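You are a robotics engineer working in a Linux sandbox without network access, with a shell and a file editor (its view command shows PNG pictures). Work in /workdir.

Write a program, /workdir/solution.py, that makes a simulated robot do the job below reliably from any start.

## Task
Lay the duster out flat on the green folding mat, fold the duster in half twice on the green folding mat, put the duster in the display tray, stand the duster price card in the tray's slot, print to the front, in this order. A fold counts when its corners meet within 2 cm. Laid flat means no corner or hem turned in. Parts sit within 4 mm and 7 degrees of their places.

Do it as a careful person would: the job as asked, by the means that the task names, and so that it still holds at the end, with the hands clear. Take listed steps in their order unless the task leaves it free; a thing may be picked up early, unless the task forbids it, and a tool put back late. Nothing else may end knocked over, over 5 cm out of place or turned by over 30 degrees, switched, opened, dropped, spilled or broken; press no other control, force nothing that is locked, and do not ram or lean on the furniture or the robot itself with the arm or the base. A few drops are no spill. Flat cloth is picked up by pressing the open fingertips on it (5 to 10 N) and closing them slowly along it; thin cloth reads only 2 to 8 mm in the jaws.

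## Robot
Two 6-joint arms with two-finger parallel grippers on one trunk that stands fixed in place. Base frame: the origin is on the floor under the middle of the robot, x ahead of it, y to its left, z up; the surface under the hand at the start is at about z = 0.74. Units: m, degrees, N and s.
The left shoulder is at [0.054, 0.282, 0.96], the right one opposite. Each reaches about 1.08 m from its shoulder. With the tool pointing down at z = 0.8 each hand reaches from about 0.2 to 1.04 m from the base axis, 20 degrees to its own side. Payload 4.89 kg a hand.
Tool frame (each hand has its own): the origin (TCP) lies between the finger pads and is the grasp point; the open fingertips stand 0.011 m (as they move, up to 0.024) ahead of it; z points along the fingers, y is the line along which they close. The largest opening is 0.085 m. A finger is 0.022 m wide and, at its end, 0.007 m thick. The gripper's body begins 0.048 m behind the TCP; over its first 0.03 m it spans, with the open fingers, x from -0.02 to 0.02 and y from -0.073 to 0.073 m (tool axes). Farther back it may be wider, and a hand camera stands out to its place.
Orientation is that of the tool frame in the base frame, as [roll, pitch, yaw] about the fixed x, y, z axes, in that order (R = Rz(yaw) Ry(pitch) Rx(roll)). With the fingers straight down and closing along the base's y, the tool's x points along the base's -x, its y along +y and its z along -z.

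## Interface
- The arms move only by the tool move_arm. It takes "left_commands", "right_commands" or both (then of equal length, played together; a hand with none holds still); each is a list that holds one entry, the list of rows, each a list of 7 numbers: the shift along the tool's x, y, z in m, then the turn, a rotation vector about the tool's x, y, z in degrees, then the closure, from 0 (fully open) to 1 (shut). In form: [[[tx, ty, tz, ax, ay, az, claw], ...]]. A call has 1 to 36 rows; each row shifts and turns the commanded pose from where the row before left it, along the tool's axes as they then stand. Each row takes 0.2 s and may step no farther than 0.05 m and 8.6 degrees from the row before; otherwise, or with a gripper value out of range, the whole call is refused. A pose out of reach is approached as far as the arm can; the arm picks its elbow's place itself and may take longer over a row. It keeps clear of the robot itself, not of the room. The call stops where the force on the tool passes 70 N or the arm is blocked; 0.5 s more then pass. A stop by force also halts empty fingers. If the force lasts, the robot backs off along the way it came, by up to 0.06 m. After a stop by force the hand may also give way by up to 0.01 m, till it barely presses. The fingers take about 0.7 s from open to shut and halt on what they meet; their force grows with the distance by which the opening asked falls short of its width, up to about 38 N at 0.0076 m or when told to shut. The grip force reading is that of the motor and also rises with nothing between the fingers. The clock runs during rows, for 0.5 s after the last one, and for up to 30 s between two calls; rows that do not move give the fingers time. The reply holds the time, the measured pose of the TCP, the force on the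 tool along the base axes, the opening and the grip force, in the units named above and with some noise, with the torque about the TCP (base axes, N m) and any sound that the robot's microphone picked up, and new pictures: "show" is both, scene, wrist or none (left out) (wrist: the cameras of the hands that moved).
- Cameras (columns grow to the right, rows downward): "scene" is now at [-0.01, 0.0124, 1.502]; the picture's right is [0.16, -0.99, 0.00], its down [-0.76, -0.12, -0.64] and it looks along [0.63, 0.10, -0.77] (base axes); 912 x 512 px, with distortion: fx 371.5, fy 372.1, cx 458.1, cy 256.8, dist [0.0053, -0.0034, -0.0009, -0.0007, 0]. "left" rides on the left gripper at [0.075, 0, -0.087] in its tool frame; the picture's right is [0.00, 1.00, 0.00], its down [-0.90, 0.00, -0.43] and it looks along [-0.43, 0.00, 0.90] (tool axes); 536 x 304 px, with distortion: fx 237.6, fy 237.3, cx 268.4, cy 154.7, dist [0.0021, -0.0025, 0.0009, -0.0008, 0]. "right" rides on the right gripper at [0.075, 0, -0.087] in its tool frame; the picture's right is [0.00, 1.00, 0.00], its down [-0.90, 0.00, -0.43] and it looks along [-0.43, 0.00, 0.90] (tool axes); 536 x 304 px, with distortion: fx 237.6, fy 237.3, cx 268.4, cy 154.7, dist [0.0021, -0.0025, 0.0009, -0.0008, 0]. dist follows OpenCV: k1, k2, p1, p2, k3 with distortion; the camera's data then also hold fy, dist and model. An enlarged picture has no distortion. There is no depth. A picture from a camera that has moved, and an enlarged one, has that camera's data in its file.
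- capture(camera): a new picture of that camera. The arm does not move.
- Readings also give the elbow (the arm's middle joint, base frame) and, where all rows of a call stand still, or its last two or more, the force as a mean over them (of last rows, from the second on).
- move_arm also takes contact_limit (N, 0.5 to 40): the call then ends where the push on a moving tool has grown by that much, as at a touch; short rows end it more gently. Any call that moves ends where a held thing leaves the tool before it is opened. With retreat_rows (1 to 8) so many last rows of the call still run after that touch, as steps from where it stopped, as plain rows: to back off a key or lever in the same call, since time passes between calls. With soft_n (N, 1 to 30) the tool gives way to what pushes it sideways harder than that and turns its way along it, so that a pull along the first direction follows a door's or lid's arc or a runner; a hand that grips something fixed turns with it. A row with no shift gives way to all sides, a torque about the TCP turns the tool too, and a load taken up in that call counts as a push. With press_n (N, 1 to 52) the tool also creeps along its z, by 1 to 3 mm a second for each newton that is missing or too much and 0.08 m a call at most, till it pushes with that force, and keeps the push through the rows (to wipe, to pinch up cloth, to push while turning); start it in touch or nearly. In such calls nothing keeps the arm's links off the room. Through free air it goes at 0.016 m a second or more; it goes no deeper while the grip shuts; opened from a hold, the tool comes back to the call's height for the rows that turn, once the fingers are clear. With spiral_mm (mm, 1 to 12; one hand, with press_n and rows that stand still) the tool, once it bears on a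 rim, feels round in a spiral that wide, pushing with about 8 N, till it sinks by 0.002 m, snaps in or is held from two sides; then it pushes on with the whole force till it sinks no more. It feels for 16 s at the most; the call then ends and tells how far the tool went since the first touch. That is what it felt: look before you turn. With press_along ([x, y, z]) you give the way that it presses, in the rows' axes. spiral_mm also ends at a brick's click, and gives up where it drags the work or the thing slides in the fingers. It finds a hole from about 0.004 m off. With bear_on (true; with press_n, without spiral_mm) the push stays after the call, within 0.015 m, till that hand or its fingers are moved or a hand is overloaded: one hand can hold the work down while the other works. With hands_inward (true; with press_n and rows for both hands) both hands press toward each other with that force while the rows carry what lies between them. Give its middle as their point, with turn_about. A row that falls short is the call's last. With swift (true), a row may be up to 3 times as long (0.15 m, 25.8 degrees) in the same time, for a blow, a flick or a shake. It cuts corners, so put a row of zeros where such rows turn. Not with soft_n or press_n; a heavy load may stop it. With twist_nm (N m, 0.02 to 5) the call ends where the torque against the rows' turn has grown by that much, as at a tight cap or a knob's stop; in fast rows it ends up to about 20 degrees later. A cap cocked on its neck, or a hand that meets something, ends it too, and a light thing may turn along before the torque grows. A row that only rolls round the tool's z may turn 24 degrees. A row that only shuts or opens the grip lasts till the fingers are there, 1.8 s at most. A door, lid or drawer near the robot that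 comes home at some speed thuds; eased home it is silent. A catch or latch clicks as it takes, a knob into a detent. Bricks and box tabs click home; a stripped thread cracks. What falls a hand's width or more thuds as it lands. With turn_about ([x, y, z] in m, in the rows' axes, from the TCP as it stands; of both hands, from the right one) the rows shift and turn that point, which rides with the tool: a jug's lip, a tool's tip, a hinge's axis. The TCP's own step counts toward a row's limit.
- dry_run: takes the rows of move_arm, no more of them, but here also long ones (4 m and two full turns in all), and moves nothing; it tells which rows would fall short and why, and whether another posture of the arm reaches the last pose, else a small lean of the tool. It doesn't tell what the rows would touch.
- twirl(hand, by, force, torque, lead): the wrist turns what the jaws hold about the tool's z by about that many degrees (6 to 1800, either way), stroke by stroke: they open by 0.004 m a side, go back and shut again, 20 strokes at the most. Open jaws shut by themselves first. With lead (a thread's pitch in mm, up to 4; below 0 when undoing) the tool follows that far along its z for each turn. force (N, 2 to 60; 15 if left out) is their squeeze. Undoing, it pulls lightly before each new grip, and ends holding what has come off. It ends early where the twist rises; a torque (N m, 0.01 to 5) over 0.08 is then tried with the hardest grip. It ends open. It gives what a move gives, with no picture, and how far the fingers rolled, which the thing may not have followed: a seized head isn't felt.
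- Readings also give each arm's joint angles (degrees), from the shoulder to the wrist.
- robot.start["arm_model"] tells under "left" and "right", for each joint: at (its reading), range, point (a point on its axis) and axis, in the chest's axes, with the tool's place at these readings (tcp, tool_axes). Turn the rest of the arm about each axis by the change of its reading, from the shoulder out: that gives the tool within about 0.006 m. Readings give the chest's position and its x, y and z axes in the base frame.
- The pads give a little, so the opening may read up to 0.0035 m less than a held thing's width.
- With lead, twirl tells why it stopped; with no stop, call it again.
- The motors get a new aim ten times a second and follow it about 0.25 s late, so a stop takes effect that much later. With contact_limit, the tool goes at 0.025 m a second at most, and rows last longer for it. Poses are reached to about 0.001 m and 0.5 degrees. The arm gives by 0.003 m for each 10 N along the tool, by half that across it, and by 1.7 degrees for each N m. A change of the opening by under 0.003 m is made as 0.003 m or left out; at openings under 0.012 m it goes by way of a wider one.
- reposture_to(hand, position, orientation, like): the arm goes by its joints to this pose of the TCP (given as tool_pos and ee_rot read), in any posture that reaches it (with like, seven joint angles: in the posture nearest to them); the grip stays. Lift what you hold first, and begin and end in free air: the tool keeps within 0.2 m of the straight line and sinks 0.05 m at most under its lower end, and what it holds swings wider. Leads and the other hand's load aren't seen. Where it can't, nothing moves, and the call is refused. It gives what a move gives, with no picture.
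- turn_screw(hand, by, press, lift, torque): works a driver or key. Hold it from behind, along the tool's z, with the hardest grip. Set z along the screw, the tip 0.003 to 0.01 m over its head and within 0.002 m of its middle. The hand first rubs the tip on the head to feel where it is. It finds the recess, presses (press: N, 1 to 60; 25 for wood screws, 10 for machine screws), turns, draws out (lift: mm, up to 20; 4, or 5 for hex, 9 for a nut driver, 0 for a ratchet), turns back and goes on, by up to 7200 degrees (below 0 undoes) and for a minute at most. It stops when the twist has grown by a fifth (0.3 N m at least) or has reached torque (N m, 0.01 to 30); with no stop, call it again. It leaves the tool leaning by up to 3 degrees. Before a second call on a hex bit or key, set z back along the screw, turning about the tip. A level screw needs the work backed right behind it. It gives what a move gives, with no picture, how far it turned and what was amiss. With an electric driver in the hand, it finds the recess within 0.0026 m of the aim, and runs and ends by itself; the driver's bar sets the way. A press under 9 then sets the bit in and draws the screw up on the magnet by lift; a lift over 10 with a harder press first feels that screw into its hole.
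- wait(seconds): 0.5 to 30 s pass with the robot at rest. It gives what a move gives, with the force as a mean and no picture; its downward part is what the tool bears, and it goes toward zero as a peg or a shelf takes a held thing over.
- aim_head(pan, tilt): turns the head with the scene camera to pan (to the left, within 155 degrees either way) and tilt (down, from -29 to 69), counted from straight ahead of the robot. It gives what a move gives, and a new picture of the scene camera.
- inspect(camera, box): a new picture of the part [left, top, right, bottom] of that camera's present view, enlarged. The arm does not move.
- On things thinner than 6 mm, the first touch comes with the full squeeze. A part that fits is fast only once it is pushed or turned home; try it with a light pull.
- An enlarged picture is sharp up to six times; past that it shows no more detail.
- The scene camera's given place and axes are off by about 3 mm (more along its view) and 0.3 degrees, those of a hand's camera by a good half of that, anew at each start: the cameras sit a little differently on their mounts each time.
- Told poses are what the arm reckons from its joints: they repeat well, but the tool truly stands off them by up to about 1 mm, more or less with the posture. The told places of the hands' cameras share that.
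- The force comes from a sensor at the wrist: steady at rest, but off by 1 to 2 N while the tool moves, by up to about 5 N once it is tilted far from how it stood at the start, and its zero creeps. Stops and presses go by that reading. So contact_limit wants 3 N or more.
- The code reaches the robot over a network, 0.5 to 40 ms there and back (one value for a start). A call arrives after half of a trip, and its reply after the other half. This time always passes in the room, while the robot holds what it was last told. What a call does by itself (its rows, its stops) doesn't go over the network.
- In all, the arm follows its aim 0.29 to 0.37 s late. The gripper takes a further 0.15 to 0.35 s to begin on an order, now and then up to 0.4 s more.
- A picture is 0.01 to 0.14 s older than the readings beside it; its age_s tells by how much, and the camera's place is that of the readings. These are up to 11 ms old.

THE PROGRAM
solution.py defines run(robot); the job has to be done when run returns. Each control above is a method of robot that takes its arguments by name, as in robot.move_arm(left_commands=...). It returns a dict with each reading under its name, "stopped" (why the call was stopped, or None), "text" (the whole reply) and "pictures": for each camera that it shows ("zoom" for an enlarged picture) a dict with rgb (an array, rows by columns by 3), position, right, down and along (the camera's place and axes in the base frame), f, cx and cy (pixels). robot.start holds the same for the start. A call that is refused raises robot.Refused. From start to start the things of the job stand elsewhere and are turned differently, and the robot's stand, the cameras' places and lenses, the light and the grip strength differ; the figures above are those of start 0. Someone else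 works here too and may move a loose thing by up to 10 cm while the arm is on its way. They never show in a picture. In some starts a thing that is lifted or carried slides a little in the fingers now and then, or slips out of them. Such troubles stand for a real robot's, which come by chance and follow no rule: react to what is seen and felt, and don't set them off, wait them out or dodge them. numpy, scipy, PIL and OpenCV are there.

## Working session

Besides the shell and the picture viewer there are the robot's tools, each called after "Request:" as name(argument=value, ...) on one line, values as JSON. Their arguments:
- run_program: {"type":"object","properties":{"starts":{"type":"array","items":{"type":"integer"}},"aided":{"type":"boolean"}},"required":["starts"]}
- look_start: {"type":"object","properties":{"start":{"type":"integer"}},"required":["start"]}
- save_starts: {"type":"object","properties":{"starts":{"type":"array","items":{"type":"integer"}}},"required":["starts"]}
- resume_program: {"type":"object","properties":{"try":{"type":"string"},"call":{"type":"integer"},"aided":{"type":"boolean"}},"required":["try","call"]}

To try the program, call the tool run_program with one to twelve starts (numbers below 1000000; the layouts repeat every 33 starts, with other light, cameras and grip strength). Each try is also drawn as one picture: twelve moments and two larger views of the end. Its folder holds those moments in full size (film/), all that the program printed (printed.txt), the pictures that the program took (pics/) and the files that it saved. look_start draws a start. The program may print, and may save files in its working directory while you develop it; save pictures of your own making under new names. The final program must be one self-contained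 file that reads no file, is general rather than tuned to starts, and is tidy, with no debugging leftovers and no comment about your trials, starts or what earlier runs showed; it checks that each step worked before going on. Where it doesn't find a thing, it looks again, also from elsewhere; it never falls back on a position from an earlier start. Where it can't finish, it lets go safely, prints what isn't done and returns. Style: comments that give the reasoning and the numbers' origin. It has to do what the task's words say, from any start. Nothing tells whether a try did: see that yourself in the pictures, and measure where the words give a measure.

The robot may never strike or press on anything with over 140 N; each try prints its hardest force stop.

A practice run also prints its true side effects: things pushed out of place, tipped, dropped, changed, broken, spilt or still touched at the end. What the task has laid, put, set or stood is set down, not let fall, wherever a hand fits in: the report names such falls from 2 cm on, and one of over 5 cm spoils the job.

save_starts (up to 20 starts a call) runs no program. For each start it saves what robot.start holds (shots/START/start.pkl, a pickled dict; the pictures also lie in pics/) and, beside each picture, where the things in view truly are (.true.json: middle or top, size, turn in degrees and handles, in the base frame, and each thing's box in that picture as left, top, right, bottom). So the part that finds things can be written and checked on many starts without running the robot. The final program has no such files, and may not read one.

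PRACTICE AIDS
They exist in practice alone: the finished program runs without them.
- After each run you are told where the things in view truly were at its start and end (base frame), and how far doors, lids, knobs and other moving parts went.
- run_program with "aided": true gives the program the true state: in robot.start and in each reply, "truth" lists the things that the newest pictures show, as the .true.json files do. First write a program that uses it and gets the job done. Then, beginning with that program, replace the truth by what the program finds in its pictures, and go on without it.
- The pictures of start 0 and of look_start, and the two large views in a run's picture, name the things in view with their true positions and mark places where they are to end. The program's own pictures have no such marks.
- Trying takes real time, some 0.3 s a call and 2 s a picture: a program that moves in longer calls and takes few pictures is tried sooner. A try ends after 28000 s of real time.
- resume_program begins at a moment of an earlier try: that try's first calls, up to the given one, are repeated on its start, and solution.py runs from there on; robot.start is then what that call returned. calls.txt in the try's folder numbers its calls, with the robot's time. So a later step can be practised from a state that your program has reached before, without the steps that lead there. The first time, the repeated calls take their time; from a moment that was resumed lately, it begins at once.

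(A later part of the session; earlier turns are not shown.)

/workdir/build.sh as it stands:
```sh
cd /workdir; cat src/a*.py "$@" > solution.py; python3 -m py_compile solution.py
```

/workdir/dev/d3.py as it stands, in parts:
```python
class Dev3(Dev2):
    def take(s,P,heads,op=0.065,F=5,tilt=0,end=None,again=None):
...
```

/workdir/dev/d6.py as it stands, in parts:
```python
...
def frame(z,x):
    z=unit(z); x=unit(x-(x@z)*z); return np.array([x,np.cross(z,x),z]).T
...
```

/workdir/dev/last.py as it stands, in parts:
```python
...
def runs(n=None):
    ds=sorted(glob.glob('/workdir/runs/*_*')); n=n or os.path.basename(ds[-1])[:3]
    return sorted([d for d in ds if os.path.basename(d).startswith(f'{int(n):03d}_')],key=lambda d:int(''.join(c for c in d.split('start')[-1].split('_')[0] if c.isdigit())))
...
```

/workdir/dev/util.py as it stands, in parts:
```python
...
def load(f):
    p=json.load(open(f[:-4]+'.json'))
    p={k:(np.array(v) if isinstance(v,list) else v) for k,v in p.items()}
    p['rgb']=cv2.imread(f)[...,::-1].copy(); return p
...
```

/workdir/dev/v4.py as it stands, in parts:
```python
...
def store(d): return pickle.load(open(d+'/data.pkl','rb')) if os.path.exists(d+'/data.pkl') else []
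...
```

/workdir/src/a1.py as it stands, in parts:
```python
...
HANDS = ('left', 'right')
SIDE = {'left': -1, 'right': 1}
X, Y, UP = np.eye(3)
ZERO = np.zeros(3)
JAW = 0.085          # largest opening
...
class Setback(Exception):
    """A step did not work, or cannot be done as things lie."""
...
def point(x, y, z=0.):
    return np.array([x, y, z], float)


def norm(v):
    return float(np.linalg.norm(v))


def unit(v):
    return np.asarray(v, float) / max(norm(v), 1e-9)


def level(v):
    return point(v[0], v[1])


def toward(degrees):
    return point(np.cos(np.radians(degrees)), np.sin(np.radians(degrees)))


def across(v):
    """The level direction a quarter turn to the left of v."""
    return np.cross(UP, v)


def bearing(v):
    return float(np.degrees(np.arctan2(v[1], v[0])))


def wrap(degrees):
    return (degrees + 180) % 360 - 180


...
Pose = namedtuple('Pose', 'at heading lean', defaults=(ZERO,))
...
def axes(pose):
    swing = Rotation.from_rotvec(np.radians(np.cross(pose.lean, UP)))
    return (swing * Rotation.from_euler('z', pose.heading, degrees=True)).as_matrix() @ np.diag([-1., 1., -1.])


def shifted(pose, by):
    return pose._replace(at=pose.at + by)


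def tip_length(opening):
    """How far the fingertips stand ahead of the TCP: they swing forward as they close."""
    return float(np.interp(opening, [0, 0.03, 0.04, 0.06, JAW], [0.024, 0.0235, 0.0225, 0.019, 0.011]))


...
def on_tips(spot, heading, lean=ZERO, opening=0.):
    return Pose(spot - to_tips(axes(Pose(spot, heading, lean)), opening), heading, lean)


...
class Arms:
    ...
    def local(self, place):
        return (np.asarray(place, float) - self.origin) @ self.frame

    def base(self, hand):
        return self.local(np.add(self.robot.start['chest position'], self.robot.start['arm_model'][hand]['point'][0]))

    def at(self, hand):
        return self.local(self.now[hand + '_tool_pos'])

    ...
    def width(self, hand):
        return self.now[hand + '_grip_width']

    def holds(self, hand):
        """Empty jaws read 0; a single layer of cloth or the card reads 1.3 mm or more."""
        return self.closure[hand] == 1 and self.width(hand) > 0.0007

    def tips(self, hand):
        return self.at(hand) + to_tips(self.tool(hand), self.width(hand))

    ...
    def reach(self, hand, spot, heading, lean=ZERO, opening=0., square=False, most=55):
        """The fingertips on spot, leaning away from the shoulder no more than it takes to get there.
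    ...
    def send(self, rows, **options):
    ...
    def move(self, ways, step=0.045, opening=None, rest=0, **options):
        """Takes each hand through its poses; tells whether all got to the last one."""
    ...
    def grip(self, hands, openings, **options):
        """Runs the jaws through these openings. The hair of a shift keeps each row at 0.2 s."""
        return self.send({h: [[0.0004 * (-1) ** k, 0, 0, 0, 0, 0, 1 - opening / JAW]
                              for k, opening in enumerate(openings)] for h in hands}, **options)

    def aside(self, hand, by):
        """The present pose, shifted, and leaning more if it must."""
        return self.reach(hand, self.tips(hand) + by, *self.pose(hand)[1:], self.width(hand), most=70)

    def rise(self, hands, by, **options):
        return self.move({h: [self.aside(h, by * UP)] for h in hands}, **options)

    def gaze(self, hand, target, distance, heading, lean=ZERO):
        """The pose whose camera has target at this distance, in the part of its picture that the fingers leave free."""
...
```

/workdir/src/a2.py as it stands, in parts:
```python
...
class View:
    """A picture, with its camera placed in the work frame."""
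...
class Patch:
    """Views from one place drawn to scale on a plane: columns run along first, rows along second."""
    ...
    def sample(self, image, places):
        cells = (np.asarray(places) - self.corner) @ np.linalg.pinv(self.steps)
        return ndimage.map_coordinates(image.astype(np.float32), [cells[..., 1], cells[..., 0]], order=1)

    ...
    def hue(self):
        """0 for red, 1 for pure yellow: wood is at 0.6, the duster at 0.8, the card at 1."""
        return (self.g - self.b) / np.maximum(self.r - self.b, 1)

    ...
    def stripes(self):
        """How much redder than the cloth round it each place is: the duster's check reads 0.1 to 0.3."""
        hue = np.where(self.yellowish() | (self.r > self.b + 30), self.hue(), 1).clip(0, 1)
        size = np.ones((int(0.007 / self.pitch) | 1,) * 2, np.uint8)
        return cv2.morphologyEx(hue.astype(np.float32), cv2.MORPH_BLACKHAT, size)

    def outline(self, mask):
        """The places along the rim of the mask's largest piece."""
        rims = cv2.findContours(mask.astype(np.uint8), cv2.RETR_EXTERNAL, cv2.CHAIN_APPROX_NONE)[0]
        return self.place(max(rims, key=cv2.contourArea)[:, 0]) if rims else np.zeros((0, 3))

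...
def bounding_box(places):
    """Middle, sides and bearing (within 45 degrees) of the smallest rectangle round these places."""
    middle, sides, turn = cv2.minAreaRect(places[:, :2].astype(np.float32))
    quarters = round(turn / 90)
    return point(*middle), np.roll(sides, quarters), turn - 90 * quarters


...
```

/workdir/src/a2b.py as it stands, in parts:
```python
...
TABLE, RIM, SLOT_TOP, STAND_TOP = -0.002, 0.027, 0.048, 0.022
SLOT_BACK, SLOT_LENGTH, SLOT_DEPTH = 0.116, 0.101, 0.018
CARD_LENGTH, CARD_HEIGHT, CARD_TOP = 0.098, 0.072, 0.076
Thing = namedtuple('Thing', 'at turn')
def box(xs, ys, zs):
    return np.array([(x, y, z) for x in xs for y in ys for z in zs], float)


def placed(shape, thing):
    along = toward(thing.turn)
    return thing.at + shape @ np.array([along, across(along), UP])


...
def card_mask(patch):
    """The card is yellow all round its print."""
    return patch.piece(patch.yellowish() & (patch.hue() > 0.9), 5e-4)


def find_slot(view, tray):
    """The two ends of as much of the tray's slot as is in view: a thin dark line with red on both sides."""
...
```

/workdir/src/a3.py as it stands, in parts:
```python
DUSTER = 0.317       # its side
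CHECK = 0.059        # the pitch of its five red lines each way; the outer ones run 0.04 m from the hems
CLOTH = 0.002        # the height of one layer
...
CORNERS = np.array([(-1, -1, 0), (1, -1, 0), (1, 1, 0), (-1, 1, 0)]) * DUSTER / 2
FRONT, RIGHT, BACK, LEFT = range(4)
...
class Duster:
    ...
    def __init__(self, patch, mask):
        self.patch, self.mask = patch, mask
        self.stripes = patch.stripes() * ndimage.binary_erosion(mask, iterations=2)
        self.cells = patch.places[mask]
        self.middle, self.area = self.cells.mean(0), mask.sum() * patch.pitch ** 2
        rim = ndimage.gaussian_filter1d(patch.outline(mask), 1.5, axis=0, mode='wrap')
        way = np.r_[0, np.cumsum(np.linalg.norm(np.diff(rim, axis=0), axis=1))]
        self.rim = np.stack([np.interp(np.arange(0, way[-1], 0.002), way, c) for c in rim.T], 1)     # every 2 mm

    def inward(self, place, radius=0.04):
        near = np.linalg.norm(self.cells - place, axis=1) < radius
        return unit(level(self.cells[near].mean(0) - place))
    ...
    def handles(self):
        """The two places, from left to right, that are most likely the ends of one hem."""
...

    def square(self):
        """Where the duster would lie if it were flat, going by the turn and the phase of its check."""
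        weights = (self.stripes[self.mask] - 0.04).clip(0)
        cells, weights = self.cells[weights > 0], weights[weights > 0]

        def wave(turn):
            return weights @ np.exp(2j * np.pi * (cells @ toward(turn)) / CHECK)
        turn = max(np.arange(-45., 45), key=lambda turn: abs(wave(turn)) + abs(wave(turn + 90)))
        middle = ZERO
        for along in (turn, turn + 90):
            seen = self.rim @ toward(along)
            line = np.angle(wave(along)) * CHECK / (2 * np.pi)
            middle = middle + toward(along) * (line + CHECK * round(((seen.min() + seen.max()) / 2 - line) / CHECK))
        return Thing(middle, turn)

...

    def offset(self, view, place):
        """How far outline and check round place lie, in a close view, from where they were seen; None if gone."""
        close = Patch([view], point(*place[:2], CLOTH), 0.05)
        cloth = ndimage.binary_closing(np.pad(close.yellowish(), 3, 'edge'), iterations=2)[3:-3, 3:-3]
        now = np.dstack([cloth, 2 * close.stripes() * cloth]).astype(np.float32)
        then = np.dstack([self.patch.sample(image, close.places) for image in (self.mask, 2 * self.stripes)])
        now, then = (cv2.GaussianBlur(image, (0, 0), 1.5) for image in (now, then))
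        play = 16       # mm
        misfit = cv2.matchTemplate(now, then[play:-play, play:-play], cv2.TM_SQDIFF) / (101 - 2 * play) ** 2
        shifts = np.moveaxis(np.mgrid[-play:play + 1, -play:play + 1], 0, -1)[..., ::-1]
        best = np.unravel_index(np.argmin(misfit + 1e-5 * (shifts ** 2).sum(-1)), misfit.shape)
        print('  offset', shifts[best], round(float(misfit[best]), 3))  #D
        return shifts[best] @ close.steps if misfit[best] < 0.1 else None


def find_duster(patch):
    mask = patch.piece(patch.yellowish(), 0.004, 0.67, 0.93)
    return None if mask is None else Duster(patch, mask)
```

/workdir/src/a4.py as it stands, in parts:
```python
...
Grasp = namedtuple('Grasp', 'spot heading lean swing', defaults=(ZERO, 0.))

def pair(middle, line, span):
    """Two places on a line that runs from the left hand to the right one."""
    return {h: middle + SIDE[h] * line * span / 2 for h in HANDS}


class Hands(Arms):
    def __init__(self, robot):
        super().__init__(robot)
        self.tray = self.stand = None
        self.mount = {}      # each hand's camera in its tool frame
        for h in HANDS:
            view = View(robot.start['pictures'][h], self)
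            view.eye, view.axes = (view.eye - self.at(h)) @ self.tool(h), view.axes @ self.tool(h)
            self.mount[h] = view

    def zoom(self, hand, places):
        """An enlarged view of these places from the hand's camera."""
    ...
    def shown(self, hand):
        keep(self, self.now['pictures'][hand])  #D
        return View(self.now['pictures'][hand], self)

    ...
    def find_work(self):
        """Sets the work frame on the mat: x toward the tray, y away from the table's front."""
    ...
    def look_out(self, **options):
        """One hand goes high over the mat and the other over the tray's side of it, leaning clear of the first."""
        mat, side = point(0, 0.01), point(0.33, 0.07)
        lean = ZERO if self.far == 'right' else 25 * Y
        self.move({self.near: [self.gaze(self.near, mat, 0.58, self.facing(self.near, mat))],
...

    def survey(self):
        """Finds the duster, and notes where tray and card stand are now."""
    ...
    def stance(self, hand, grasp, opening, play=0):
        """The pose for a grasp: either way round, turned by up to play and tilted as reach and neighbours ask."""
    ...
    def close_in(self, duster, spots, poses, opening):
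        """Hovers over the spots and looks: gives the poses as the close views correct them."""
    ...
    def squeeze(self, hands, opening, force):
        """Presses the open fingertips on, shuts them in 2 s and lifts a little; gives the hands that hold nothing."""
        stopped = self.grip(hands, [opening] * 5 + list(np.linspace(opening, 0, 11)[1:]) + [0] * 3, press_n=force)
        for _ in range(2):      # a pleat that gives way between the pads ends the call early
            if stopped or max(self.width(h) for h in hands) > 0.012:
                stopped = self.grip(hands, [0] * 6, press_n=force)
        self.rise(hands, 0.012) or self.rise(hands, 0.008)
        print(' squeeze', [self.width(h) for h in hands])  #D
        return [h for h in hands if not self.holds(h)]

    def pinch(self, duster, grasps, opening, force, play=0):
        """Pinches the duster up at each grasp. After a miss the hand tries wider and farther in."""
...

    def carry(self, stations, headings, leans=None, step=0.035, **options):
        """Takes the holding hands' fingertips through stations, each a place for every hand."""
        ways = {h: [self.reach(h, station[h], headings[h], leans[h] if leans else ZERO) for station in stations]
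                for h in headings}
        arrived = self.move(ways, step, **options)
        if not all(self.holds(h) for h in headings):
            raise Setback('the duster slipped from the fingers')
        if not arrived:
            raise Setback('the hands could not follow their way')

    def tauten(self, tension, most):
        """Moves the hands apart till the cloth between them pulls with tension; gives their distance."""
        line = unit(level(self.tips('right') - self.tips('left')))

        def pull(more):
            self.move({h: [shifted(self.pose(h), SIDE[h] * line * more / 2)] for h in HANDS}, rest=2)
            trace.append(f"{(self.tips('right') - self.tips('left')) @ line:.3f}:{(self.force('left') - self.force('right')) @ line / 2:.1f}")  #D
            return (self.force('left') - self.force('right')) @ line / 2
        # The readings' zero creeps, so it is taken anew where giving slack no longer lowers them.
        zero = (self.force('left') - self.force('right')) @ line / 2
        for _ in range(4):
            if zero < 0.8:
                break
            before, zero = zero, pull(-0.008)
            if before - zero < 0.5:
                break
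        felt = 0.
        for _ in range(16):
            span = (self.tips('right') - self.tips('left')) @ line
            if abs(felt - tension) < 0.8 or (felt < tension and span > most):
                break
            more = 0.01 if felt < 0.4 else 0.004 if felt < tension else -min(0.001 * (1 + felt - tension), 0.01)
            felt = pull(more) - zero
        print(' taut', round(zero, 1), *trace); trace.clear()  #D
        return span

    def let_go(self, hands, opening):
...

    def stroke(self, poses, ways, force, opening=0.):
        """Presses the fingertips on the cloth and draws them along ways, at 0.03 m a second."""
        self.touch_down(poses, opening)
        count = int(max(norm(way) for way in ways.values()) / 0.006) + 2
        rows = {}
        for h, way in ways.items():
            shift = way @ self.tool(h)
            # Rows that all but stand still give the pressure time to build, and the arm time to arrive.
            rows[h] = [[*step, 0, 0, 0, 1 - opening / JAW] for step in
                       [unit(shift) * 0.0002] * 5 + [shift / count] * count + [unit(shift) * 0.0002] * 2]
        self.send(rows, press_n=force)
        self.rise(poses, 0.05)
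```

View /workdir/view/v.png

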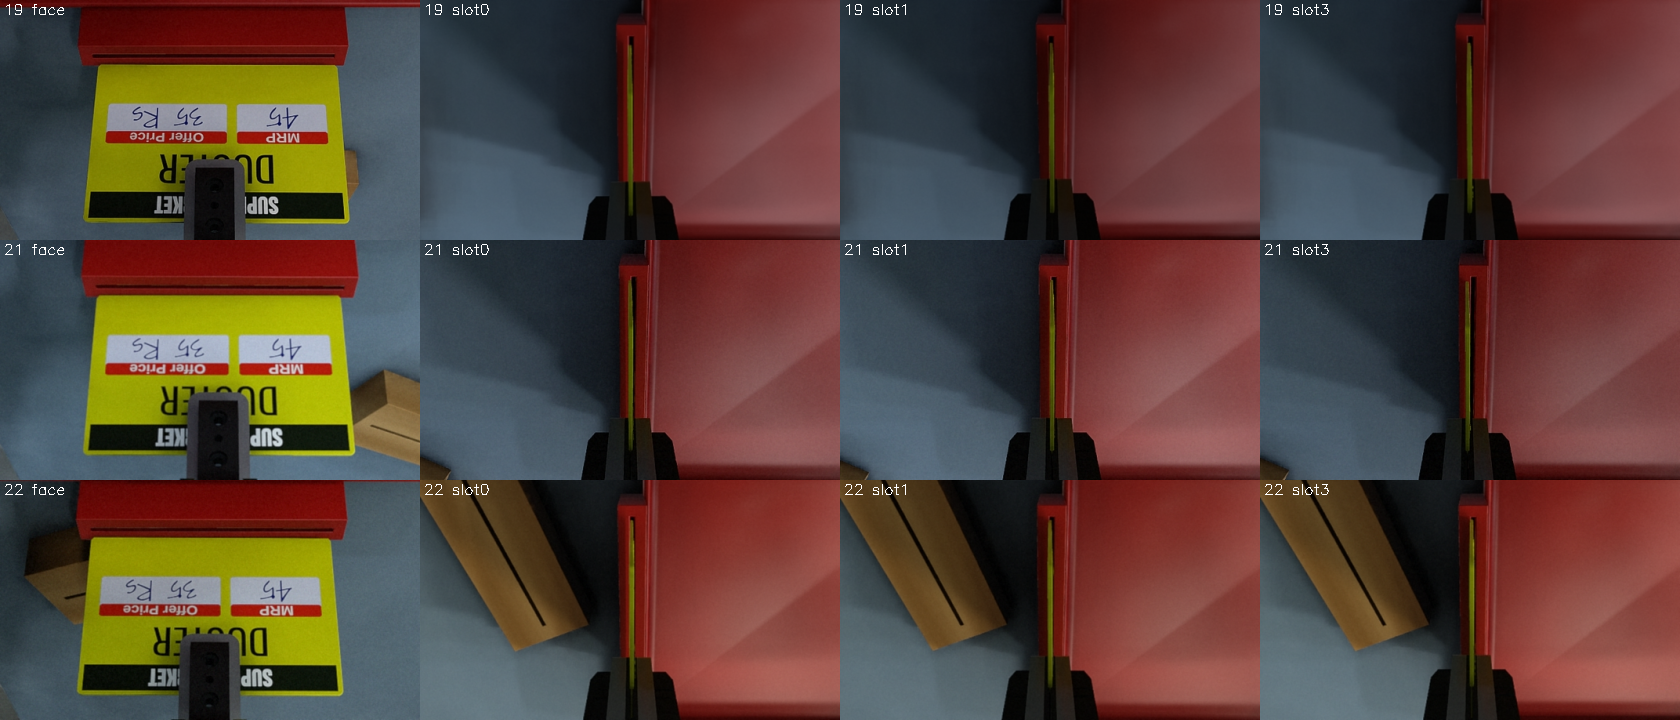

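```bash
cd /workdir; cp -r src src_old; python3 - <<'E'
import re
def sub(path, old, new, count=1):
    s=open(path).read(); assert old in s, (path, old[:50]); open(path,'w').write(s.replace(old,new,count))
def between(path, a, b, new):
    s=open(path).read(); i=s.index(a); j=s.index(b,i) if b else len(s); open(path,'w').write(s[:i]+new+s[j:])

# ---- Duster: shape tests and lines
between('src/a3.py', "    def square(self):", "    def offset(self, view, place):", '''    def check(self):
        """Where the duster would lie if it were flat, going by the turn and the phase of its check."""
        weights = (self.stripes[self.mask] - 0.04).clip(0)
        cells, weights = self.cells[weights > 0], weights[weights > 0]

        def wave(turn):
            return weights @ np.exp(2j * np.pi * (cells @ toward(turn)) / CHECK)
        turn = max(np.arange(-45., 45), key=lambda turn: abs(wave(turn)) + abs(wave(turn + 90)))
        middle = ZERO
        for along in (turn, turn + 90):
            seen = self.rim @ toward(along)
            line = np.angle(wave(along)) * CHECK / (2 * np.pi)
            middle = middle + toward(along) * (line + CHECK * round(((seen.min() + seen.max()) / 2 - line) / CHECK))
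        return Thing(middle, turn)

    def quadrangle(self):
        """The outline's farthest places along the check's diagonals, in the order of CORNERS, and how far each side bows."""
        picks = [np.argmax(self.rim @ toward(self.square.turn + bearing(corner))) for corner in CORNERS]
        ends, bows = self.rim[picks], []
        for a, b in zip(picks, np.roll(picks, -1)):
            arcs = [np.arange(p, p + (q - p) % len(self.rim) + 1) for p, q in ((a, b), (b, a))]
            side = self.rim.take(min(arcs, key=len), axis=0, mode='wrap')
            bows.append(np.abs((side - self.rim[a]) @ across(unit(self.rim[b] - self.rim[a]))).max())
        return ends * [1, 1, 0], np.array(bows)

    def folds(self):
        """0, 1 or 2 if the duster lies neatly flat, folded once from side to side, or folded twice; else None.

        The least that turns in at a corner or hem is some 0.02 m; layers 0.02 m out of line widen a fold by 0.01 m."""
        sides = np.linalg.norm(np.roll(self.ends, -1, 0) - self.ends, axis=1)
        skew = abs(norm(self.ends[0] - self.ends[2]) - norm(self.ends[1] - self.ends[3]))
        miss = np.linalg.norm(placed(CORNERS, self.square) - self.ends, axis=1).max()
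        whole, half = (sides > 0.3) & (sides < DUSTER + 0.015), (sides > 0.14) & (sides < DUSTER / 2 + 0.015)
        if whole.all() and miss < 0.012 and self.bows.max() < 0.011:
            return 0
        if skew < 0.02 and self.bows.max() < 0.016 and half[[FRONT, BACK]].all():
            return 1 if whole[[LEFT, RIGHT]].all() else 2 if half.all() else None
        return None

    def red_line(self, near, along, offsets):
        """Which of these offsets, to the left of the stretch from near along a way, has the most red on it."""
        run = np.linspace(0, 1, 25)[:, None] * along
        return max(offsets, key=lambda offset: self.patch.sample(self.stripes, near + offset * across(unit(along)) + run).mean())

    def midway(self, hem):
        """Where the check's middle line meets this side of the outline, and the direction inward from there."""
        inward = toward(self.square.turn + 90 * (hem + 1))
        near = (self.ends[hem] + self.ends[(hem + 1) % 4]) / 2
        near = near + across(inward) * self.red_line(near + 0.01 * inward, 0.05 * inward, np.linspace(-0.015, 0.015, 31))
        rim = self.rim[np.linalg.norm(self.rim - near, axis=1) < 0.03] - near
        if not len(rim):
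            raise Setback('the duster has no straight edge where one should be')
        return near + inward * (rim[np.argsort(np.abs(rim @ across(inward)))[:8]] @ inward).mean(), inward

''')
sub('src/a3.py', "for c in rim.T], 1)     # every 2 mm\n", "for c in rim.T], 1)     # every 2 mm\n        self.square = self.check()\n        self.ends, self.bows = self.quadrangle()\n")

# ---- Hands: carrying as a line
between('src/a4.py', "    def carry(self, stations", "    def tauten(self", '''    def line(self):
        """The middle of the line from the left hand's fingertips to the right one's, and its bearing."""
        left, right = (self.tips(h) for h in HANDS)
        return (left + right) / 2, bearing(right - left)

    def lift(self, height, **options):
        """Notes how the hands hold the duster, relative to that line, and lifts it."""
        (x, y, _), turn = self.line()
        self.span = norm(level(self.tips('right') - self.tips('left')))
        self.grips = {h: self.pose(h).heading - turn for h in HANDS}
        self.carry([(x, y, height, turn)], **options)

    def carry(self, stations, splay=0, lean=ZERO, step=0.03, **options):
        """Takes that line through stations (x, y, z, bearing); splay leans the fingers toward each other."""
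        arrived = self.move({h: [self.reach(h, point(x, y, z) + SIDE[h] * toward(turn) * self.span / 2, self.grips[h] + turn,
                                            lean - SIDE[h] * splay * toward(turn)) for x, y, z, turn in stations]
                             for h in HANDS}, step, **options)
        if not all(self.holds(h) for h in HANDS):
            raise Setback('the duster slipped from the fingers')
        if not arrived:
            raise Setback('the hands could not follow their way')

''')
sub('src/a4.py', "pulls with tension; gives their distance.", "pulls with tension, or they are most apart.")
sub('src/a4.py', """            span = (self.tips('right') - self.tips('left')) @ line
            if abs(felt - tension) < 0.8 or (felt < tension and span > most):""", """            self.span = (self.tips('right') - self.tips('left')) @ line
            if abs(felt - tension) < 0.8 or (felt < tension and self.span > most):""")
sub('src/a4.py', "        return span\n", "")
between('src/a4.py', "def pair(middle", "class Hands", "")
sub('src/a4.py', "        self.rise(hands, 0.012) or self.rise(hands, 0.008)\n", "        if not self.rise(hands, 0.012):      # so does one that is drawn thin as it is lifted\n            self.rise(hands, 0.008)\n")
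sub('src/a4.py', "        self.tray = self.stand = None\n", "        self.tray = self.stand = None\n        self.span, self.grips = 0., {}\n")
sub('src/a4.py', "def stroke(self, poses, ways, force, opening=0.):", "def stroke(self, poses, ways, force, opening=0., pace=0.03):")
sub('src/a4.py', "along ways, at 0.03 m a second.", "along ways, at pace m a second.")
sub('src/a4.py', "/ 0.006) + 2", "/ (0.2 * pace)) + 2")
E
cat > src/a5.py <<'E'


# ---------------------------------------------------------------- laying the duster out
#
# The cloth keeps its bends, even when it hangs. What does undo them is the table's front edge:
# a hem that is drawn up over it comes out straight.

EDGE = -0.21         # that edge, a little in front of the mat


class Layer(Hands):
    def take_corners(self, duster, corners, trailing):
        """Pinches two corners and lifts them, to be carried with the cloth trailing that way."""
        grasps = {}
        for h, corner in zip(HANDS, corners):
            inward = duster.inward(corner)
            swing = wrap(bearing(trailing - SIDE[h] * X) - bearing(inward))
            grasps[h] = Grasp(corner + 0.016 * inward, bearing(inward), ZERO, swing)
        self.pinch(duster, grasps, 0.065, 5, play=30)
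        self.lift(0.07)
        self.span = min(self.span - 0.005, 0.275)
        self.grips = {h: g.heading + g.swing + 180 * round(wrap(self.pose(h).heading - g.heading) / 180)
                      for h, g in grasps.items()}

    def draw_up(self, duster):
        """Hangs the duster by its best two corners in front of the table and draws it up over the edge."""
        self.take_corners(duster, [corner.at for corner in duster.handles()], -Y)
        self.carry([(0, -0.05, 0.33, 0), (0, EDGE - 0.07, 0.35, 0)], step=0.04, rest=2)
        self.tauten(2.5, 0.32)
        self.carry([(0, EDGE - 0.07, 0.06, 0), (0, -0.15, 0.03, 0)], step=0.04)
        self.carry([(0, 0.105, 0.025, 0), (0, 0.135, 0.002, 0)], lean=30 * Y)
        self.let_go(HANDS, 0.05)

    def draw_off(self, duster, hem):
        """Hangs the duster by the ends of a hem over the mat, and trails it down till that hem overhangs the edge."""
        self.take_corners(duster, duster.ends[[hem, hem + 1]], Y)
        turn = self.line()[1]
        # While it is turned to the front it keeps to the tray's side, where the right hand reaches it well.
        swing = [(0.08 * np.sin(np.radians(turn * k)), 0.11 - 0.13 * k, 0.35 - 0.11 * k * k, turn * k)
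                 for k in np.linspace(1, 0, 2 + int(abs(turn) / 30))]
        self.carry(swing, step=0.04, rest=2)
        self.tauten(2.5, 0.32)
        self.carry([(0, 0.02, 0.25, 0), (0, -0.08, 0.13, 0), (0, -0.17, 0.03, 0), (0, EDGE - 0.045, 0.005, 0)])
        self.let_go(HANDS, 0.05)

    def pull_back(self, duster):
        """Slides the duster to the middle of the mat, with a finger on each end of its back hem."""
        right, left = duster.ends[2:]
        line = unit(right - left)
        middle = (left + right) / 2 - across(line) * DUSTER / 2
        spots = {h: end + 0.025 * (-across(line) - SIDE[h] * line) + 0.003 * UP for h, end in zip(HANDS, (left, right))}
        ways = {h: placed(spot - middle, Thing(ZERO, -bearing(line))) - spot for h, spot in spots.items()}
        poses = {}
        for h in HANDS:      # each hand leans as much as the farther end of its way needs
            far = max(ZERO, ways[h], key=lambda way: norm(spots[h] + way - self.base(h)))
            poses[h] = shifted(self.stance(h, Grasp(spots[h] + far, self.pose(h).heading), 0, 45), -far)
        self.move({h: [self.reach(h, spots[h] + 0.07 * UP, *p[1:])] for h, p in poses.items()}, opening=0)
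        self.stroke(poses, ways, 4)

    def put_back(self):
        """After a setback: whichever hand still holds the duster trails it down onto the mat."""
        holding = [h for h in HANDS if self.holds(h)]
        empty = [h for h in HANDS if h not in holding]
        if empty:
            self.grip(empty, [0.05] * 2)
            self.move({h: [self.aside(h, (0.25 - self.tips(h)[2]).clip(0) * UP), self.parking(h)] for h in empty})
        if len(holding) == 2:
            self.lift(max(self.line()[0][2], 0.3))
            self.span = min(self.span, 0.28)
            self.carry([(0, -0.1, 0.3, 0), (0, 0.1, 0.015, 0)])
        for h in holding[:len(holding) % 2]:
            spots = (point(*self.tips(h)[:2], 0.33), point(0.05, -0.12, 0.36), point(0.05 + 0.07 * SIDE[h], 0.13, 0.015))
            self.move({h: [self.reach(h, spot, self.pose(h).heading, most=70) for spot in spots]}, step=0.035)
        if holding:
            self.let_go(holding, 0.05)

    def parking(self, hand):
        """A pose in which the hand is out of the other one's way."""
        out = unit(level(-self.base(hand)))
        return Pose(level(self.base(hand)) + 0.5 * out + 0.3 * UP, bearing(out))
E
cat > src/a6.py <<'E'


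# ---------------------------------------------------------------- folding
#
# Each fold is made by lifting the duster by the two ends of the fold-to-be. The halves then hang
# level with each other, and stay so as the duster is trailed down onto the mat.

HANG = 0.185         # a half of the duster hangs free from this height
STAGGER = 0.015


class Folder(Layer):
    def drape(self, start, turn, travel, low, opening, splay=0, roll=20):
        """Lays the duster, which hangs at start, down along a quarter circle, dragging its lower edges straight."""
        way = toward(turn - 90)
        path = ((0.01, 0.155), (travel - 0.128, 0.115), (travel - 0.068, 0.06), (travel - 0.023, 0.022), (travel, low))
        stations = [(*(start + run * way + height * UP), turn) for run, height in path]
        self.carry(stations[:3], splay, step=0.02)
        self.carry(stations[3:], splay, -roll * way, step=0.02)
        self.let_go(HANDS, opening)

    def fold_once(self, duster):
        """Leaves the fold toward the tray and the hems away from it."""
        edges = {'left': duster.midway(LEFT), 'right': duster.midway(RIGHT)}
        self.pinch(duster, {h: Grasp(edge + 0.014 * inward + CLOTH * UP, bearing(inward), ZERO, 90)
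                            for h, (edge, inward) in edges.items()}, 0.055, 7)
        self.lift(HANG, step=0.025)
        self.tauten(2, self.span + 0.02)
        middle, turn = self.line()
        start = point(-0.015, -0.02)
        self.carry([(*(middle + (start + HANG * UP - middle) * k), turn + (90 - turn) * k)
                    for k in np.linspace(0, 1, 7)[1:]], step=0.025, rest=3)
        self.tauten(2, self.span + 0.01)
        self.drape(start, 90, 0.178, 0.008, 0.04)

    def stagger(self, duster):
        """Slides the upper hem back at its middle till a strip of the lower one lies bare; gives the new view and that width."""
        for _ in range(4):
            edge, inward = duster.midway(LEFT)
            # The upper layer's first red line runs 0.04 m from its hem. If that layer juts out, the whole is wider.
            bare = duster.red_line(edge + 0.02 * across(inward), -0.04 * across(inward), np.linspace(0.03, 0.075, 46)) - 0.04
            hidden = 2 * max((duster.midway(RIGHT)[0] - edge) @ inward - DUSTER / 2, 0) * (bare < 0.003)
            print('  bare', round(bare, 4), round(hidden, 4))  #D
            if bare > P.get('stag', STAGGER) - 0.003:
                return duster, bare
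            spot = edge + (bare + 0.022) * inward + 0.005 * UP
            pose = self.stance('left', Grasp(spot, bearing(inward)), 0.055)
            self.stroke(self.close_in(duster, {'left': spot}, {'left': pose}, 0.055),
                        {'left': (P.get('stag', STAGGER) + 0.001 - bare + hidden) * inward}, 3, 0.055, pace=0.015)
            duster = self.survey()
            if duster.folds() != 1:
                break
        raise Setback('the upper layer would not slide back')

    def fold_again(self, duster):
        """Leaves the second fold toward the front.

        Fingers set on the open side take only the upper layer. So that one is slid back, and the fingers
        lean so that their lowest edge bears on the bare strip: its pleat then carries both layers."""
        duster, bare = self.stagger(duster)
        (edge, inward), (loop, _) = duster.midway(LEFT), duster.midway(RIGHT)
        a = P.get('lean', 30)
        self.pinch(duster, {'left': Grasp(edge + (0.45 * bare + 0.01) * inward + CLOTH * UP, bearing(inward), a * inward),
                            'right': Grasp(loop - 0.018 * inward + 0.005 * UP, bearing(-inward), -10 * inward)}, 0.055, 7)
        if self.width('left') < 0.0033:      # a pleat of one layer reads 0.0024, of two 0.004 or more
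            self.rise(HANDS, -0.01)
            self.let_go(HANDS, 0.055)
            raise Setback('only the upper layer was caught')
        self.lift(0.06, splay=18, step=0.02)
        self.tauten(1.2, self.span + 0.015)
        (x, y, _), turn = self.line()
        start = point(0.095, P.get('v2', 0.12))
        self.carry([(x, y, HANG, turn), (*start[:2], HANG, 0)], 18, step=0.025, rest=3)
        self.drape(start, 0, start[1] + 0.093, 0.012, 0.04, 18)

    def carry_to_tray(self, duster):
        """Lifts the duster by the ends of its second fold and trails it down into the tray."""
        if self.tray is None:
            raise Setback('the tray is not in view')
        line = unit(duster.ends[1] - duster.ends[0])
        self.pinch(duster, {h: Grasp(end - SIDE[h] * 0.02 * line + 0.008 * across(line) + 0.004 * UP, bearing(-SIDE[h] * line),
                                     15 * across(line) - SIDE[h] * 14 * line) for h, end in zip(HANDS, duster.ends)}, 0.045, 7)
        self.lift(0.03, splay=14, step=0.02)
        middle, turn = self.line()
        # It hangs 0.015 m inside the back wall, and the fingers open as far inside the front one.
        start = placed(P.get('v3', 0.092) * Y, self.tray)
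        self.carry([(*(middle + run * across(line))[:2], z, turn) for run, z in ((0.03, 0.08), (0.08, 0.16), (0.1, 0.22))]
                   + [(*placed(point(0, 0.07, 0.22), self.tray), self.tray.turn)], 14, step=0.025, rest=2)
        self.tauten(1, self.span + 0.01)
        self.check_tray()
        self.carry([(*placed(point(0, P.get('v3', 0.092), 0.18), self.tray), self.tray.turn)], 14, step=0.02)
        self.drape(placed(point(0, P.get('v3', 0.092), 0.002), self.tray), self.tray.turn, P.get('v3', 0.092) + 0.078, 0.012, 0.025, 14)

    def check_tray(self):
        self.now = self.robot.wait(seconds=0.5)  #D
        for h in HANDS: keep(self, self.robot.capture(camera=h)['pictures'][h], 'overtray')  #D

    def in_tray(self):
        """The duster as it lies in the tray, or None."""
        self.look_out()
        views = [self.zoom(self.far, placed(box((-0.16, 0.16), (-0.16, 0.16), (0,)), self.tray))]
        duster = find_duster(Patch(views, self.tray.at + 0.01 * UP, 0.2))
        seen(self, duster, views, 'tray')  #D
        return duster
E
cat > src/a7.py <<'E'


# ---------------------------------------------------------------- the price card

GRIP_DEPTH = 0.022   # how far the fingertips come down the card's faces


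class Clerk(Folder):
    def watch(self, place, turn):
        """The left hand's pose for a view of a card's face at place, from in front and clear of the right hand."""
        return self.gaze('left', place, 0.3, turn + 90, 38 * toward(turn + 90))

    def hover(self, find, thing, offset):
        """Takes the right hand to offset from the thing, following it if it has been moved; gives where it is now."""
        for _ in range(4):
            self.move({'right': [self.reach('right', placed(offset, thing), thing.turn + 180)]}, step=0.03, rest=2, show='wrist')
            before, thing = thing, find([self.shown('right')], thing.at)
            if thing is None:
                break
            if norm(thing.at - before.at) < 0.012 and abs(thing.turn - before.turn) < 8:
                return thing
        raise Setback('card stand or tray is not where it was seen')

    def take_card(self):
        if self.stand is None:
            raise Setback('the card stand is not in view')
        self.move({'left': [self.watch(placed(point(0, SLOT_BACK, 0.07), self.tray), self.tray.turn)]})
        self.grip(['right'], [0.04])
        self.stand = self.hover(find_stand, self.stand, (CARD_TOP + 0.05) * UP)
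        print(' stand', self.stand, err(self, 'card stand', self.stand))  #D
        pose = self.reach('right', self.stand.at + (CARD_TOP - GRIP_DEPTH) * UP, self.stand.turn + 180, most=0)
        if not self.move({'right': [shifted(pose, 0.035 * UP), pose]}, step=0.015, opening=0.03):
            raise Setback('the hand did not get down to the card')
        self.grip(['right'], [0.015, 0.005, 0, 0, 0])
        self.rise(['right'], 0.075, step=0.015)
        self.keep_card()

    def keep_card(self):
        if not self.holds('right'):
            raise Setback('the card is not in the fingers')

    def settle(self, pose):
        """Poses are reached to a millimetre, but read to a tenth of it: so the rest is made good in small steps."""
        for _ in range(5):
            self.move({'right': [pose]}, step=0.02, rest=1)
            if norm(level(self.at('right') - pose.at)) < 0.0003 and abs(wrap(self.pose('right').heading - pose.heading)) < 0.25:
                break
        self.keep_card()

    def aim_card(self):
        """The pose in which the card's lower edge just enters the slot.

        Card and slot are measured in the same picture each time, so the cameras' own errors drop out."""
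        along, back = toward(self.tray.turn), toward(self.tray.turn + 90)
        slot = placed(point(0, SLOT_BACK, SLOT_TOP), self.tray)
        held = CARD_HEIGHT - GRIP_DEPTH
        pose = on_tips(slot + (held + 0.025) * UP + 0.012 * back, self.tray.turn + 180)
        self.move({'left': [self.watch(slot + 0.022 * UP, self.tray.turn)], 'right': [pose]}, step=0.02, rest=2)
        self.keep_card()
        # From the front: where the card's lower edge is along the slot, how high it is, and how it is tilted.
        view = self.zoom('left', slot + box((-0.085, 0.085), (-0.02, 0.03), (-0.01, 0.11)) @ np.array([along, back, UP]))
        ends = find_slot(view, self.tray)
        face = Patch([view], self.tips('right') - 0.015 * UP, (0.08, 0.07), 0.0005, along, UP)
        mask = card_mask(face)
        if ends is None or mask is None or abs(norm(ends[1] - ends[0]) - SLOT_LENGTH) > 0.005:
            raise Setback('card and slot are not both in view')
        (x, z, _), sides, tilt = bounding_box((face.outline(mask) - self.tips('right')) @ np.array([along, UP, back]).T)
        if abs(sides - (CARD_LENGTH, CARD_HEIGHT)).max() > 0.008:
            raise Setback('the card is not held square')
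        # The price labels are white; the card's back is plain yellow.
        if (face.b[mask] > 0.6 * np.median(face.g[mask])).mean() < 0.08:
            raise Setback('the card\'s print faces away')
        x, z, _ = placed(point(x, z), Thing(ZERO, -tilt))
        pose = on_tips(self.tips('right'), pose.heading, -tilt * along)
        spot = self.tips('right') + along * ((ends.mean(0) - self.tips('right')) @ along - x)
        spot[2] = SLOT_TOP + CARD_HEIGHT / 2 - z
        print(' face', round(x, 4), round(z, 4), round(tilt, 1), sides, (ends.mean(0) - slot) * 1000)  #D
        pose = Pose(spot - tip_length(0) * axes(pose)[:, 2], pose.heading, pose.lean)
        # From above, edge-on: how far the card is behind the slot, and how the slot runs.
        self.move({'right': [shifted(pose, 0.005 * UP)]}, step=0.02, rest=2)
        self.keep_card()
        view = self.zoom('right', slot + box((-0.065, 0.065), (-0.03, 0.04), (0,)) @ np.array([along, back, UP]))
        ends = find_slot(view, self.tray)
        top = Patch([view], point(*self.at('right')[:2], SLOT_TOP + 0.005), (0.065, 0.007), 0.0003, along, back)
        yellow = (np.minimum(top.r, top.g) - top.b).clip(0) * (top.hue() > 0.85)
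        edge = top.places[(yellow > 0.5 * yellow.max()) & ((top.places - slot) @ along > 0.025)]
        if ends is None or len(edge) < 50:
            raise Setback('card and slot are not both in view')
        way = unit(ends[1] - ends[0])
        heading = bearing(-way)
        # The card's middle, from its near end and the hand's heading.
        middle = edge.mean(0) + toward(self.pose('right').heading) * ((edge.mean(0) - slot) @ along)
        print(' top', round((middle - self.at('right')) @ back * 1000, 1), round((ends.mean(0) - slot) @ back * 1000, 1), round(wrap(heading - 180), 2))  #D
        behind = (middle - ends[0]) @ across(way)
        now = self.at('right')
        return Pose(pose.at + across(way) * ((now - pose.at) @ across(way) - behind), heading, pose.lean)

    def slot_card(self):
        """Lowers the card into the slot, feeling for it if it lands on the rim, and lets go once it is seated."""
        self.tray = self.hover(find_tray, self.tray, point(0, SLOT_BACK + 0.012, 0.14))
        print(' tray', self.tray, err(self, 'tray', self.tray))  #D
        for _ in range(3):
            pose = self.aim_card()
            pose = shifted(pose, P.get('off', ZERO))  #D
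            self.settle(shifted(pose, 0.005 * UP))
            home = shifted(pose, -(SLOT_DEPTH + 0.006) * UP)
            self.move({'right': [home]}, step=0.003, contact_limit=4)
            print(' tap', (self.at('right') - pose.at) * 1000, self.now['stopped'])  #D
            if pose.at[2] - self.at('right')[2] < 0.01 and self.holds('right'):
                self.send({'right': [[0, 0, 0, 0, 0, 0, 1]] * 3}, press_n=4, spiral_mm=2.5)
                print(' spiral', (self.at('right') - pose.at) * 1000, self.now['stopped'], self.now['text'][:200])  #D
            self.keep_card()
            if pose.at[2] - self.at('right')[2] > 0.01:
                self.grip(['right'], [0.02] * 3)
                self.rise(['right'], 0.08)
                return
            self.rise(['right'], 0.03)
        raise Setback('the card would not go into the slot')
E
cat > dev/log.py <<'E'


import builtins, time, pickle, traceback
np.set_printoptions(precision=3, suppress=True, linewidth=200)
trace = []; STORE = []; TRUTH = {}; T0 = time.time(); P = {}
def print(*a):
    with open('log.txt', 'a') as f: builtins.print(*a, file=f)
def truth(rep):
    t = rep.get('truth') or []
    if isinstance(t, dict): t = t['things']
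    return {x['name']: x for x in t}
class Spy:
    def __init__(s, r): s.r = r; s.start = r.start; s.Refused = r.Refused; s.calls = 0; TRUTH.update(truth(r.start))
    def __getattr__(s, n):
        def call(**k):
            rep = getattr(s.r, n)(**k); s.calls += 1; TRUTH.update(truth(rep)); return rep
        return call
def keep(s, pic, tag=''):
    STORE.append(dict(pic=pic, frame=(s.origin, s.frame), truth=dict(TRUTH), t=s.now['t'], tag=tag, now={k: v for k, v in s.now.items() if k not in ('pictures', 'truth', 'text')}))
def mm(v): return (np.asarray(v) * 1000).round().astype(int)
def seen(s, d, views, tag='survey'):
    if tag == 'survey':
        for k in (1, 2): STORE[-k]['tag'] = 'survey%d' % (2 - k)
        STORE[-3]['tag'] = 'beside'
    else: STORE[-1]['tag'] = tag
    t = TRUTH.get('duster'); out = []
    if d is not None:
        out += ['folds', d.folds(), 'area', round(d.area / DUSTER ** 2, 2), 'at', mm(d.ends.mean(0)[:2]), d.square.turn, 'sides', mm(np.linalg.norm(np.roll(d.ends, -1, 0) - d.ends, axis=1)), 'bows', mm(d.bows)]
        if d.area > 0.085: out += ['miss', mm(np.linalg.norm(placed(CORNERS, d.square) - d.ends, axis=1))]
    if t:
        o = s.local(t['own_corners']); out += ['| open', t['lies_open'], 'top', mm(t['top_z'] - 0.742)]
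        D = np.linalg.norm(o[:, None] - o, axis=-1); side = np.array([D[k, (k + 1) % 4] for k in range(4)])
        out += ['true', mm(side)]
        if side.max() < 0.07: out += [*mm(o[np.argsort(o[:, 2])] - o.mean(0) * [1, 1, 0])]
    print(tag.upper(), len(STORE), 'call', s.robot.calls, 't', s.now['t'], *out)
def err(s, name, thing):
    t = TRUTH.get(name)
    if t: return ((thing.at - s.local(t.get('centre', t.get('top'))))[:2] * 1000).round(1), round(wrap(thing.turn - t['yaw'] + bearing(s.frame[:, 0])), 1)
def finish(s):
    pickle.dump(STORE, open('data.pkl', 'wb')); print('END t', s.now['t'], 'real', round(time.time() - T0))
def variant(robot):
    """dev: the layout's number"""
    import json
    me = robot.start['left_tool_pos'] + robot.start['right_tool_pos']
    return int(abs(hash(tuple(me)))) 
def resumed(cls, robot, run):
    """dev: state of an earlier try"""
    now = robot.start; n = int(run.split('start')[-1]); spy = Spy(robot)
    spy.start = pickle.load(open('/workdir/shots/%d/start.pkl' % (n if n < 33 else n % 33), 'rb'))
    s = cls(spy); s.now = now; s.origin, s.frame = pickle.load(open('/workdir/runs/%s/data.pkl' % run, 'rb'))[-1]['frame']
    s.closure = {h: 1 if s.width(h) < 0.009 else float(np.clip(1 - s.width(h) / JAW, 0, 1)) for h in HANDS}
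    s.near, s.far = sorted(HANDS, key=lambda h: norm(s.base(h)))
    return s
E
cat > dev/k1.py <<'E'
def run(robot):
    s = Clerk(Spy(robot)); k = variant(robot) % 4
    P['off'] = [ZERO, ZERO, point(0, 0.0015), point(0.001, -0.0015)][k]; print('variant', k)
    try:
        s.find_work(); d = s.survey(); print('survey', s.stand and err(s, 'card stand', s.stand), s.tray and err(s, 'tray', s.tray))
        s.take_card(); s.slot_card()
        s.zoom('left', placed(point(0, SLOT_BACK, SLOT_TOP), s.tray) + box((-0.085, 0.085), (-0.02, 0.03), (-0.01, 0.11))); print(TRUTH['duster price card'])
    except Exception as e:
        print('FAIL', traceback.format_exc()[-400:])
    finish(s)
E
sh build.sh dev/log.py dev/k1.py; cd dev; cat > t6.py <<'E'
from v4 import *
for r in runs(32):
    for e in store(r):
        if e['tag']=='beside':
            F=Fr(e['frame']); v=[View(e['pic'],F)]; T=e['truth']; out=[]
            for n,f,near in(('tray',find_tray,point(0.33,0)),('card stand',find_stand,point(0.33,0.1))):
                th=f(v,near); t=T[n]; out+=[None if th is None else (((th.at-F.local(t.get('centre',t.get('top'))))[:2]*1000).round().tolist(),round(wrap(th.turn-t['yaw']+bearing(F.frame[:,0]))))]
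            print(r[-7:],*out)
E
python3 t6.py | awk 'NR%2==0'
```

```text
_start1 ([0.0, 4.0], 0) ([-1.0, 4.0], 0)
_start1 ([0.0, 4.0], 0) ([-1.0, 3.0], 0)
_start4 ([4.0, 4.0], 0) ([8.0, -3.0], 8)
_start4 ([4.0, 4.0], 0) ([8.0, -3.0], 8)
_start5 ([3.0, 1.0], 0) ([3.0, 1.0], 1)
_start5 ([4.0, 1.0], 0) ([3.0, 1.0], 1)
_start5 ([3.0, 1.0], 0) ([3.0, 1.0], 1)
_start9 ([2.0, 1.0], 0) ([-3.0, 1.0], -1)
_start9 ([1.0, 2.0], 0) ([-2.0, 1.0], -1)
start11 ([3.0, 2.0], 0) ([2.0, -0.0], 1)
start11 ([3.0, 3.0], 0) ([2.0, -0.0], 0)
start13 ([-1.0, 2.0], 0) ([-1.0, 1.0], 0)
start13 ([-1.0, 2.0], 0) ([-1.0, 1.0], 0)
start17 ([3.0, -2.0], 0) ([4.0, -3.0], -1)
start17 ([3.0, -2.0], 0) ([4.0, -3.0], 0)
start21 ([-0.0, -1.0], 0) ([-3.0, 1.0], 1)
start21 ([-0.0, -1.0], 0) ([-4.0, 1.0], 1)
start23 ([-0.0, 1.0], 0) ([-2.0, -0.0], 1)
start23 ([-0.0, 1.0], 0) ([-2.0, -1.0], 0)
start26 ([3.0, 1.0], 0) ([2.0, 0.0], 1)
start26 ([3.0, 1.0], 0) ([2.0, 0.0], 1)
start26 ([3.0, 1.0], 0) ([2.0, 1.0], 1)
start30 ([1.0, -0.0], 0) ([3.0, -1.0], -1)
start30 ([1.0, -1.0], 0) ([3.0, -2.0], 0)
start32 ([0.0, 1.0], 0) ([-0.0, -1.0], 0)
start32 ([0.0, 1.0], 0) ([-1.0, -0.0], 1)
```

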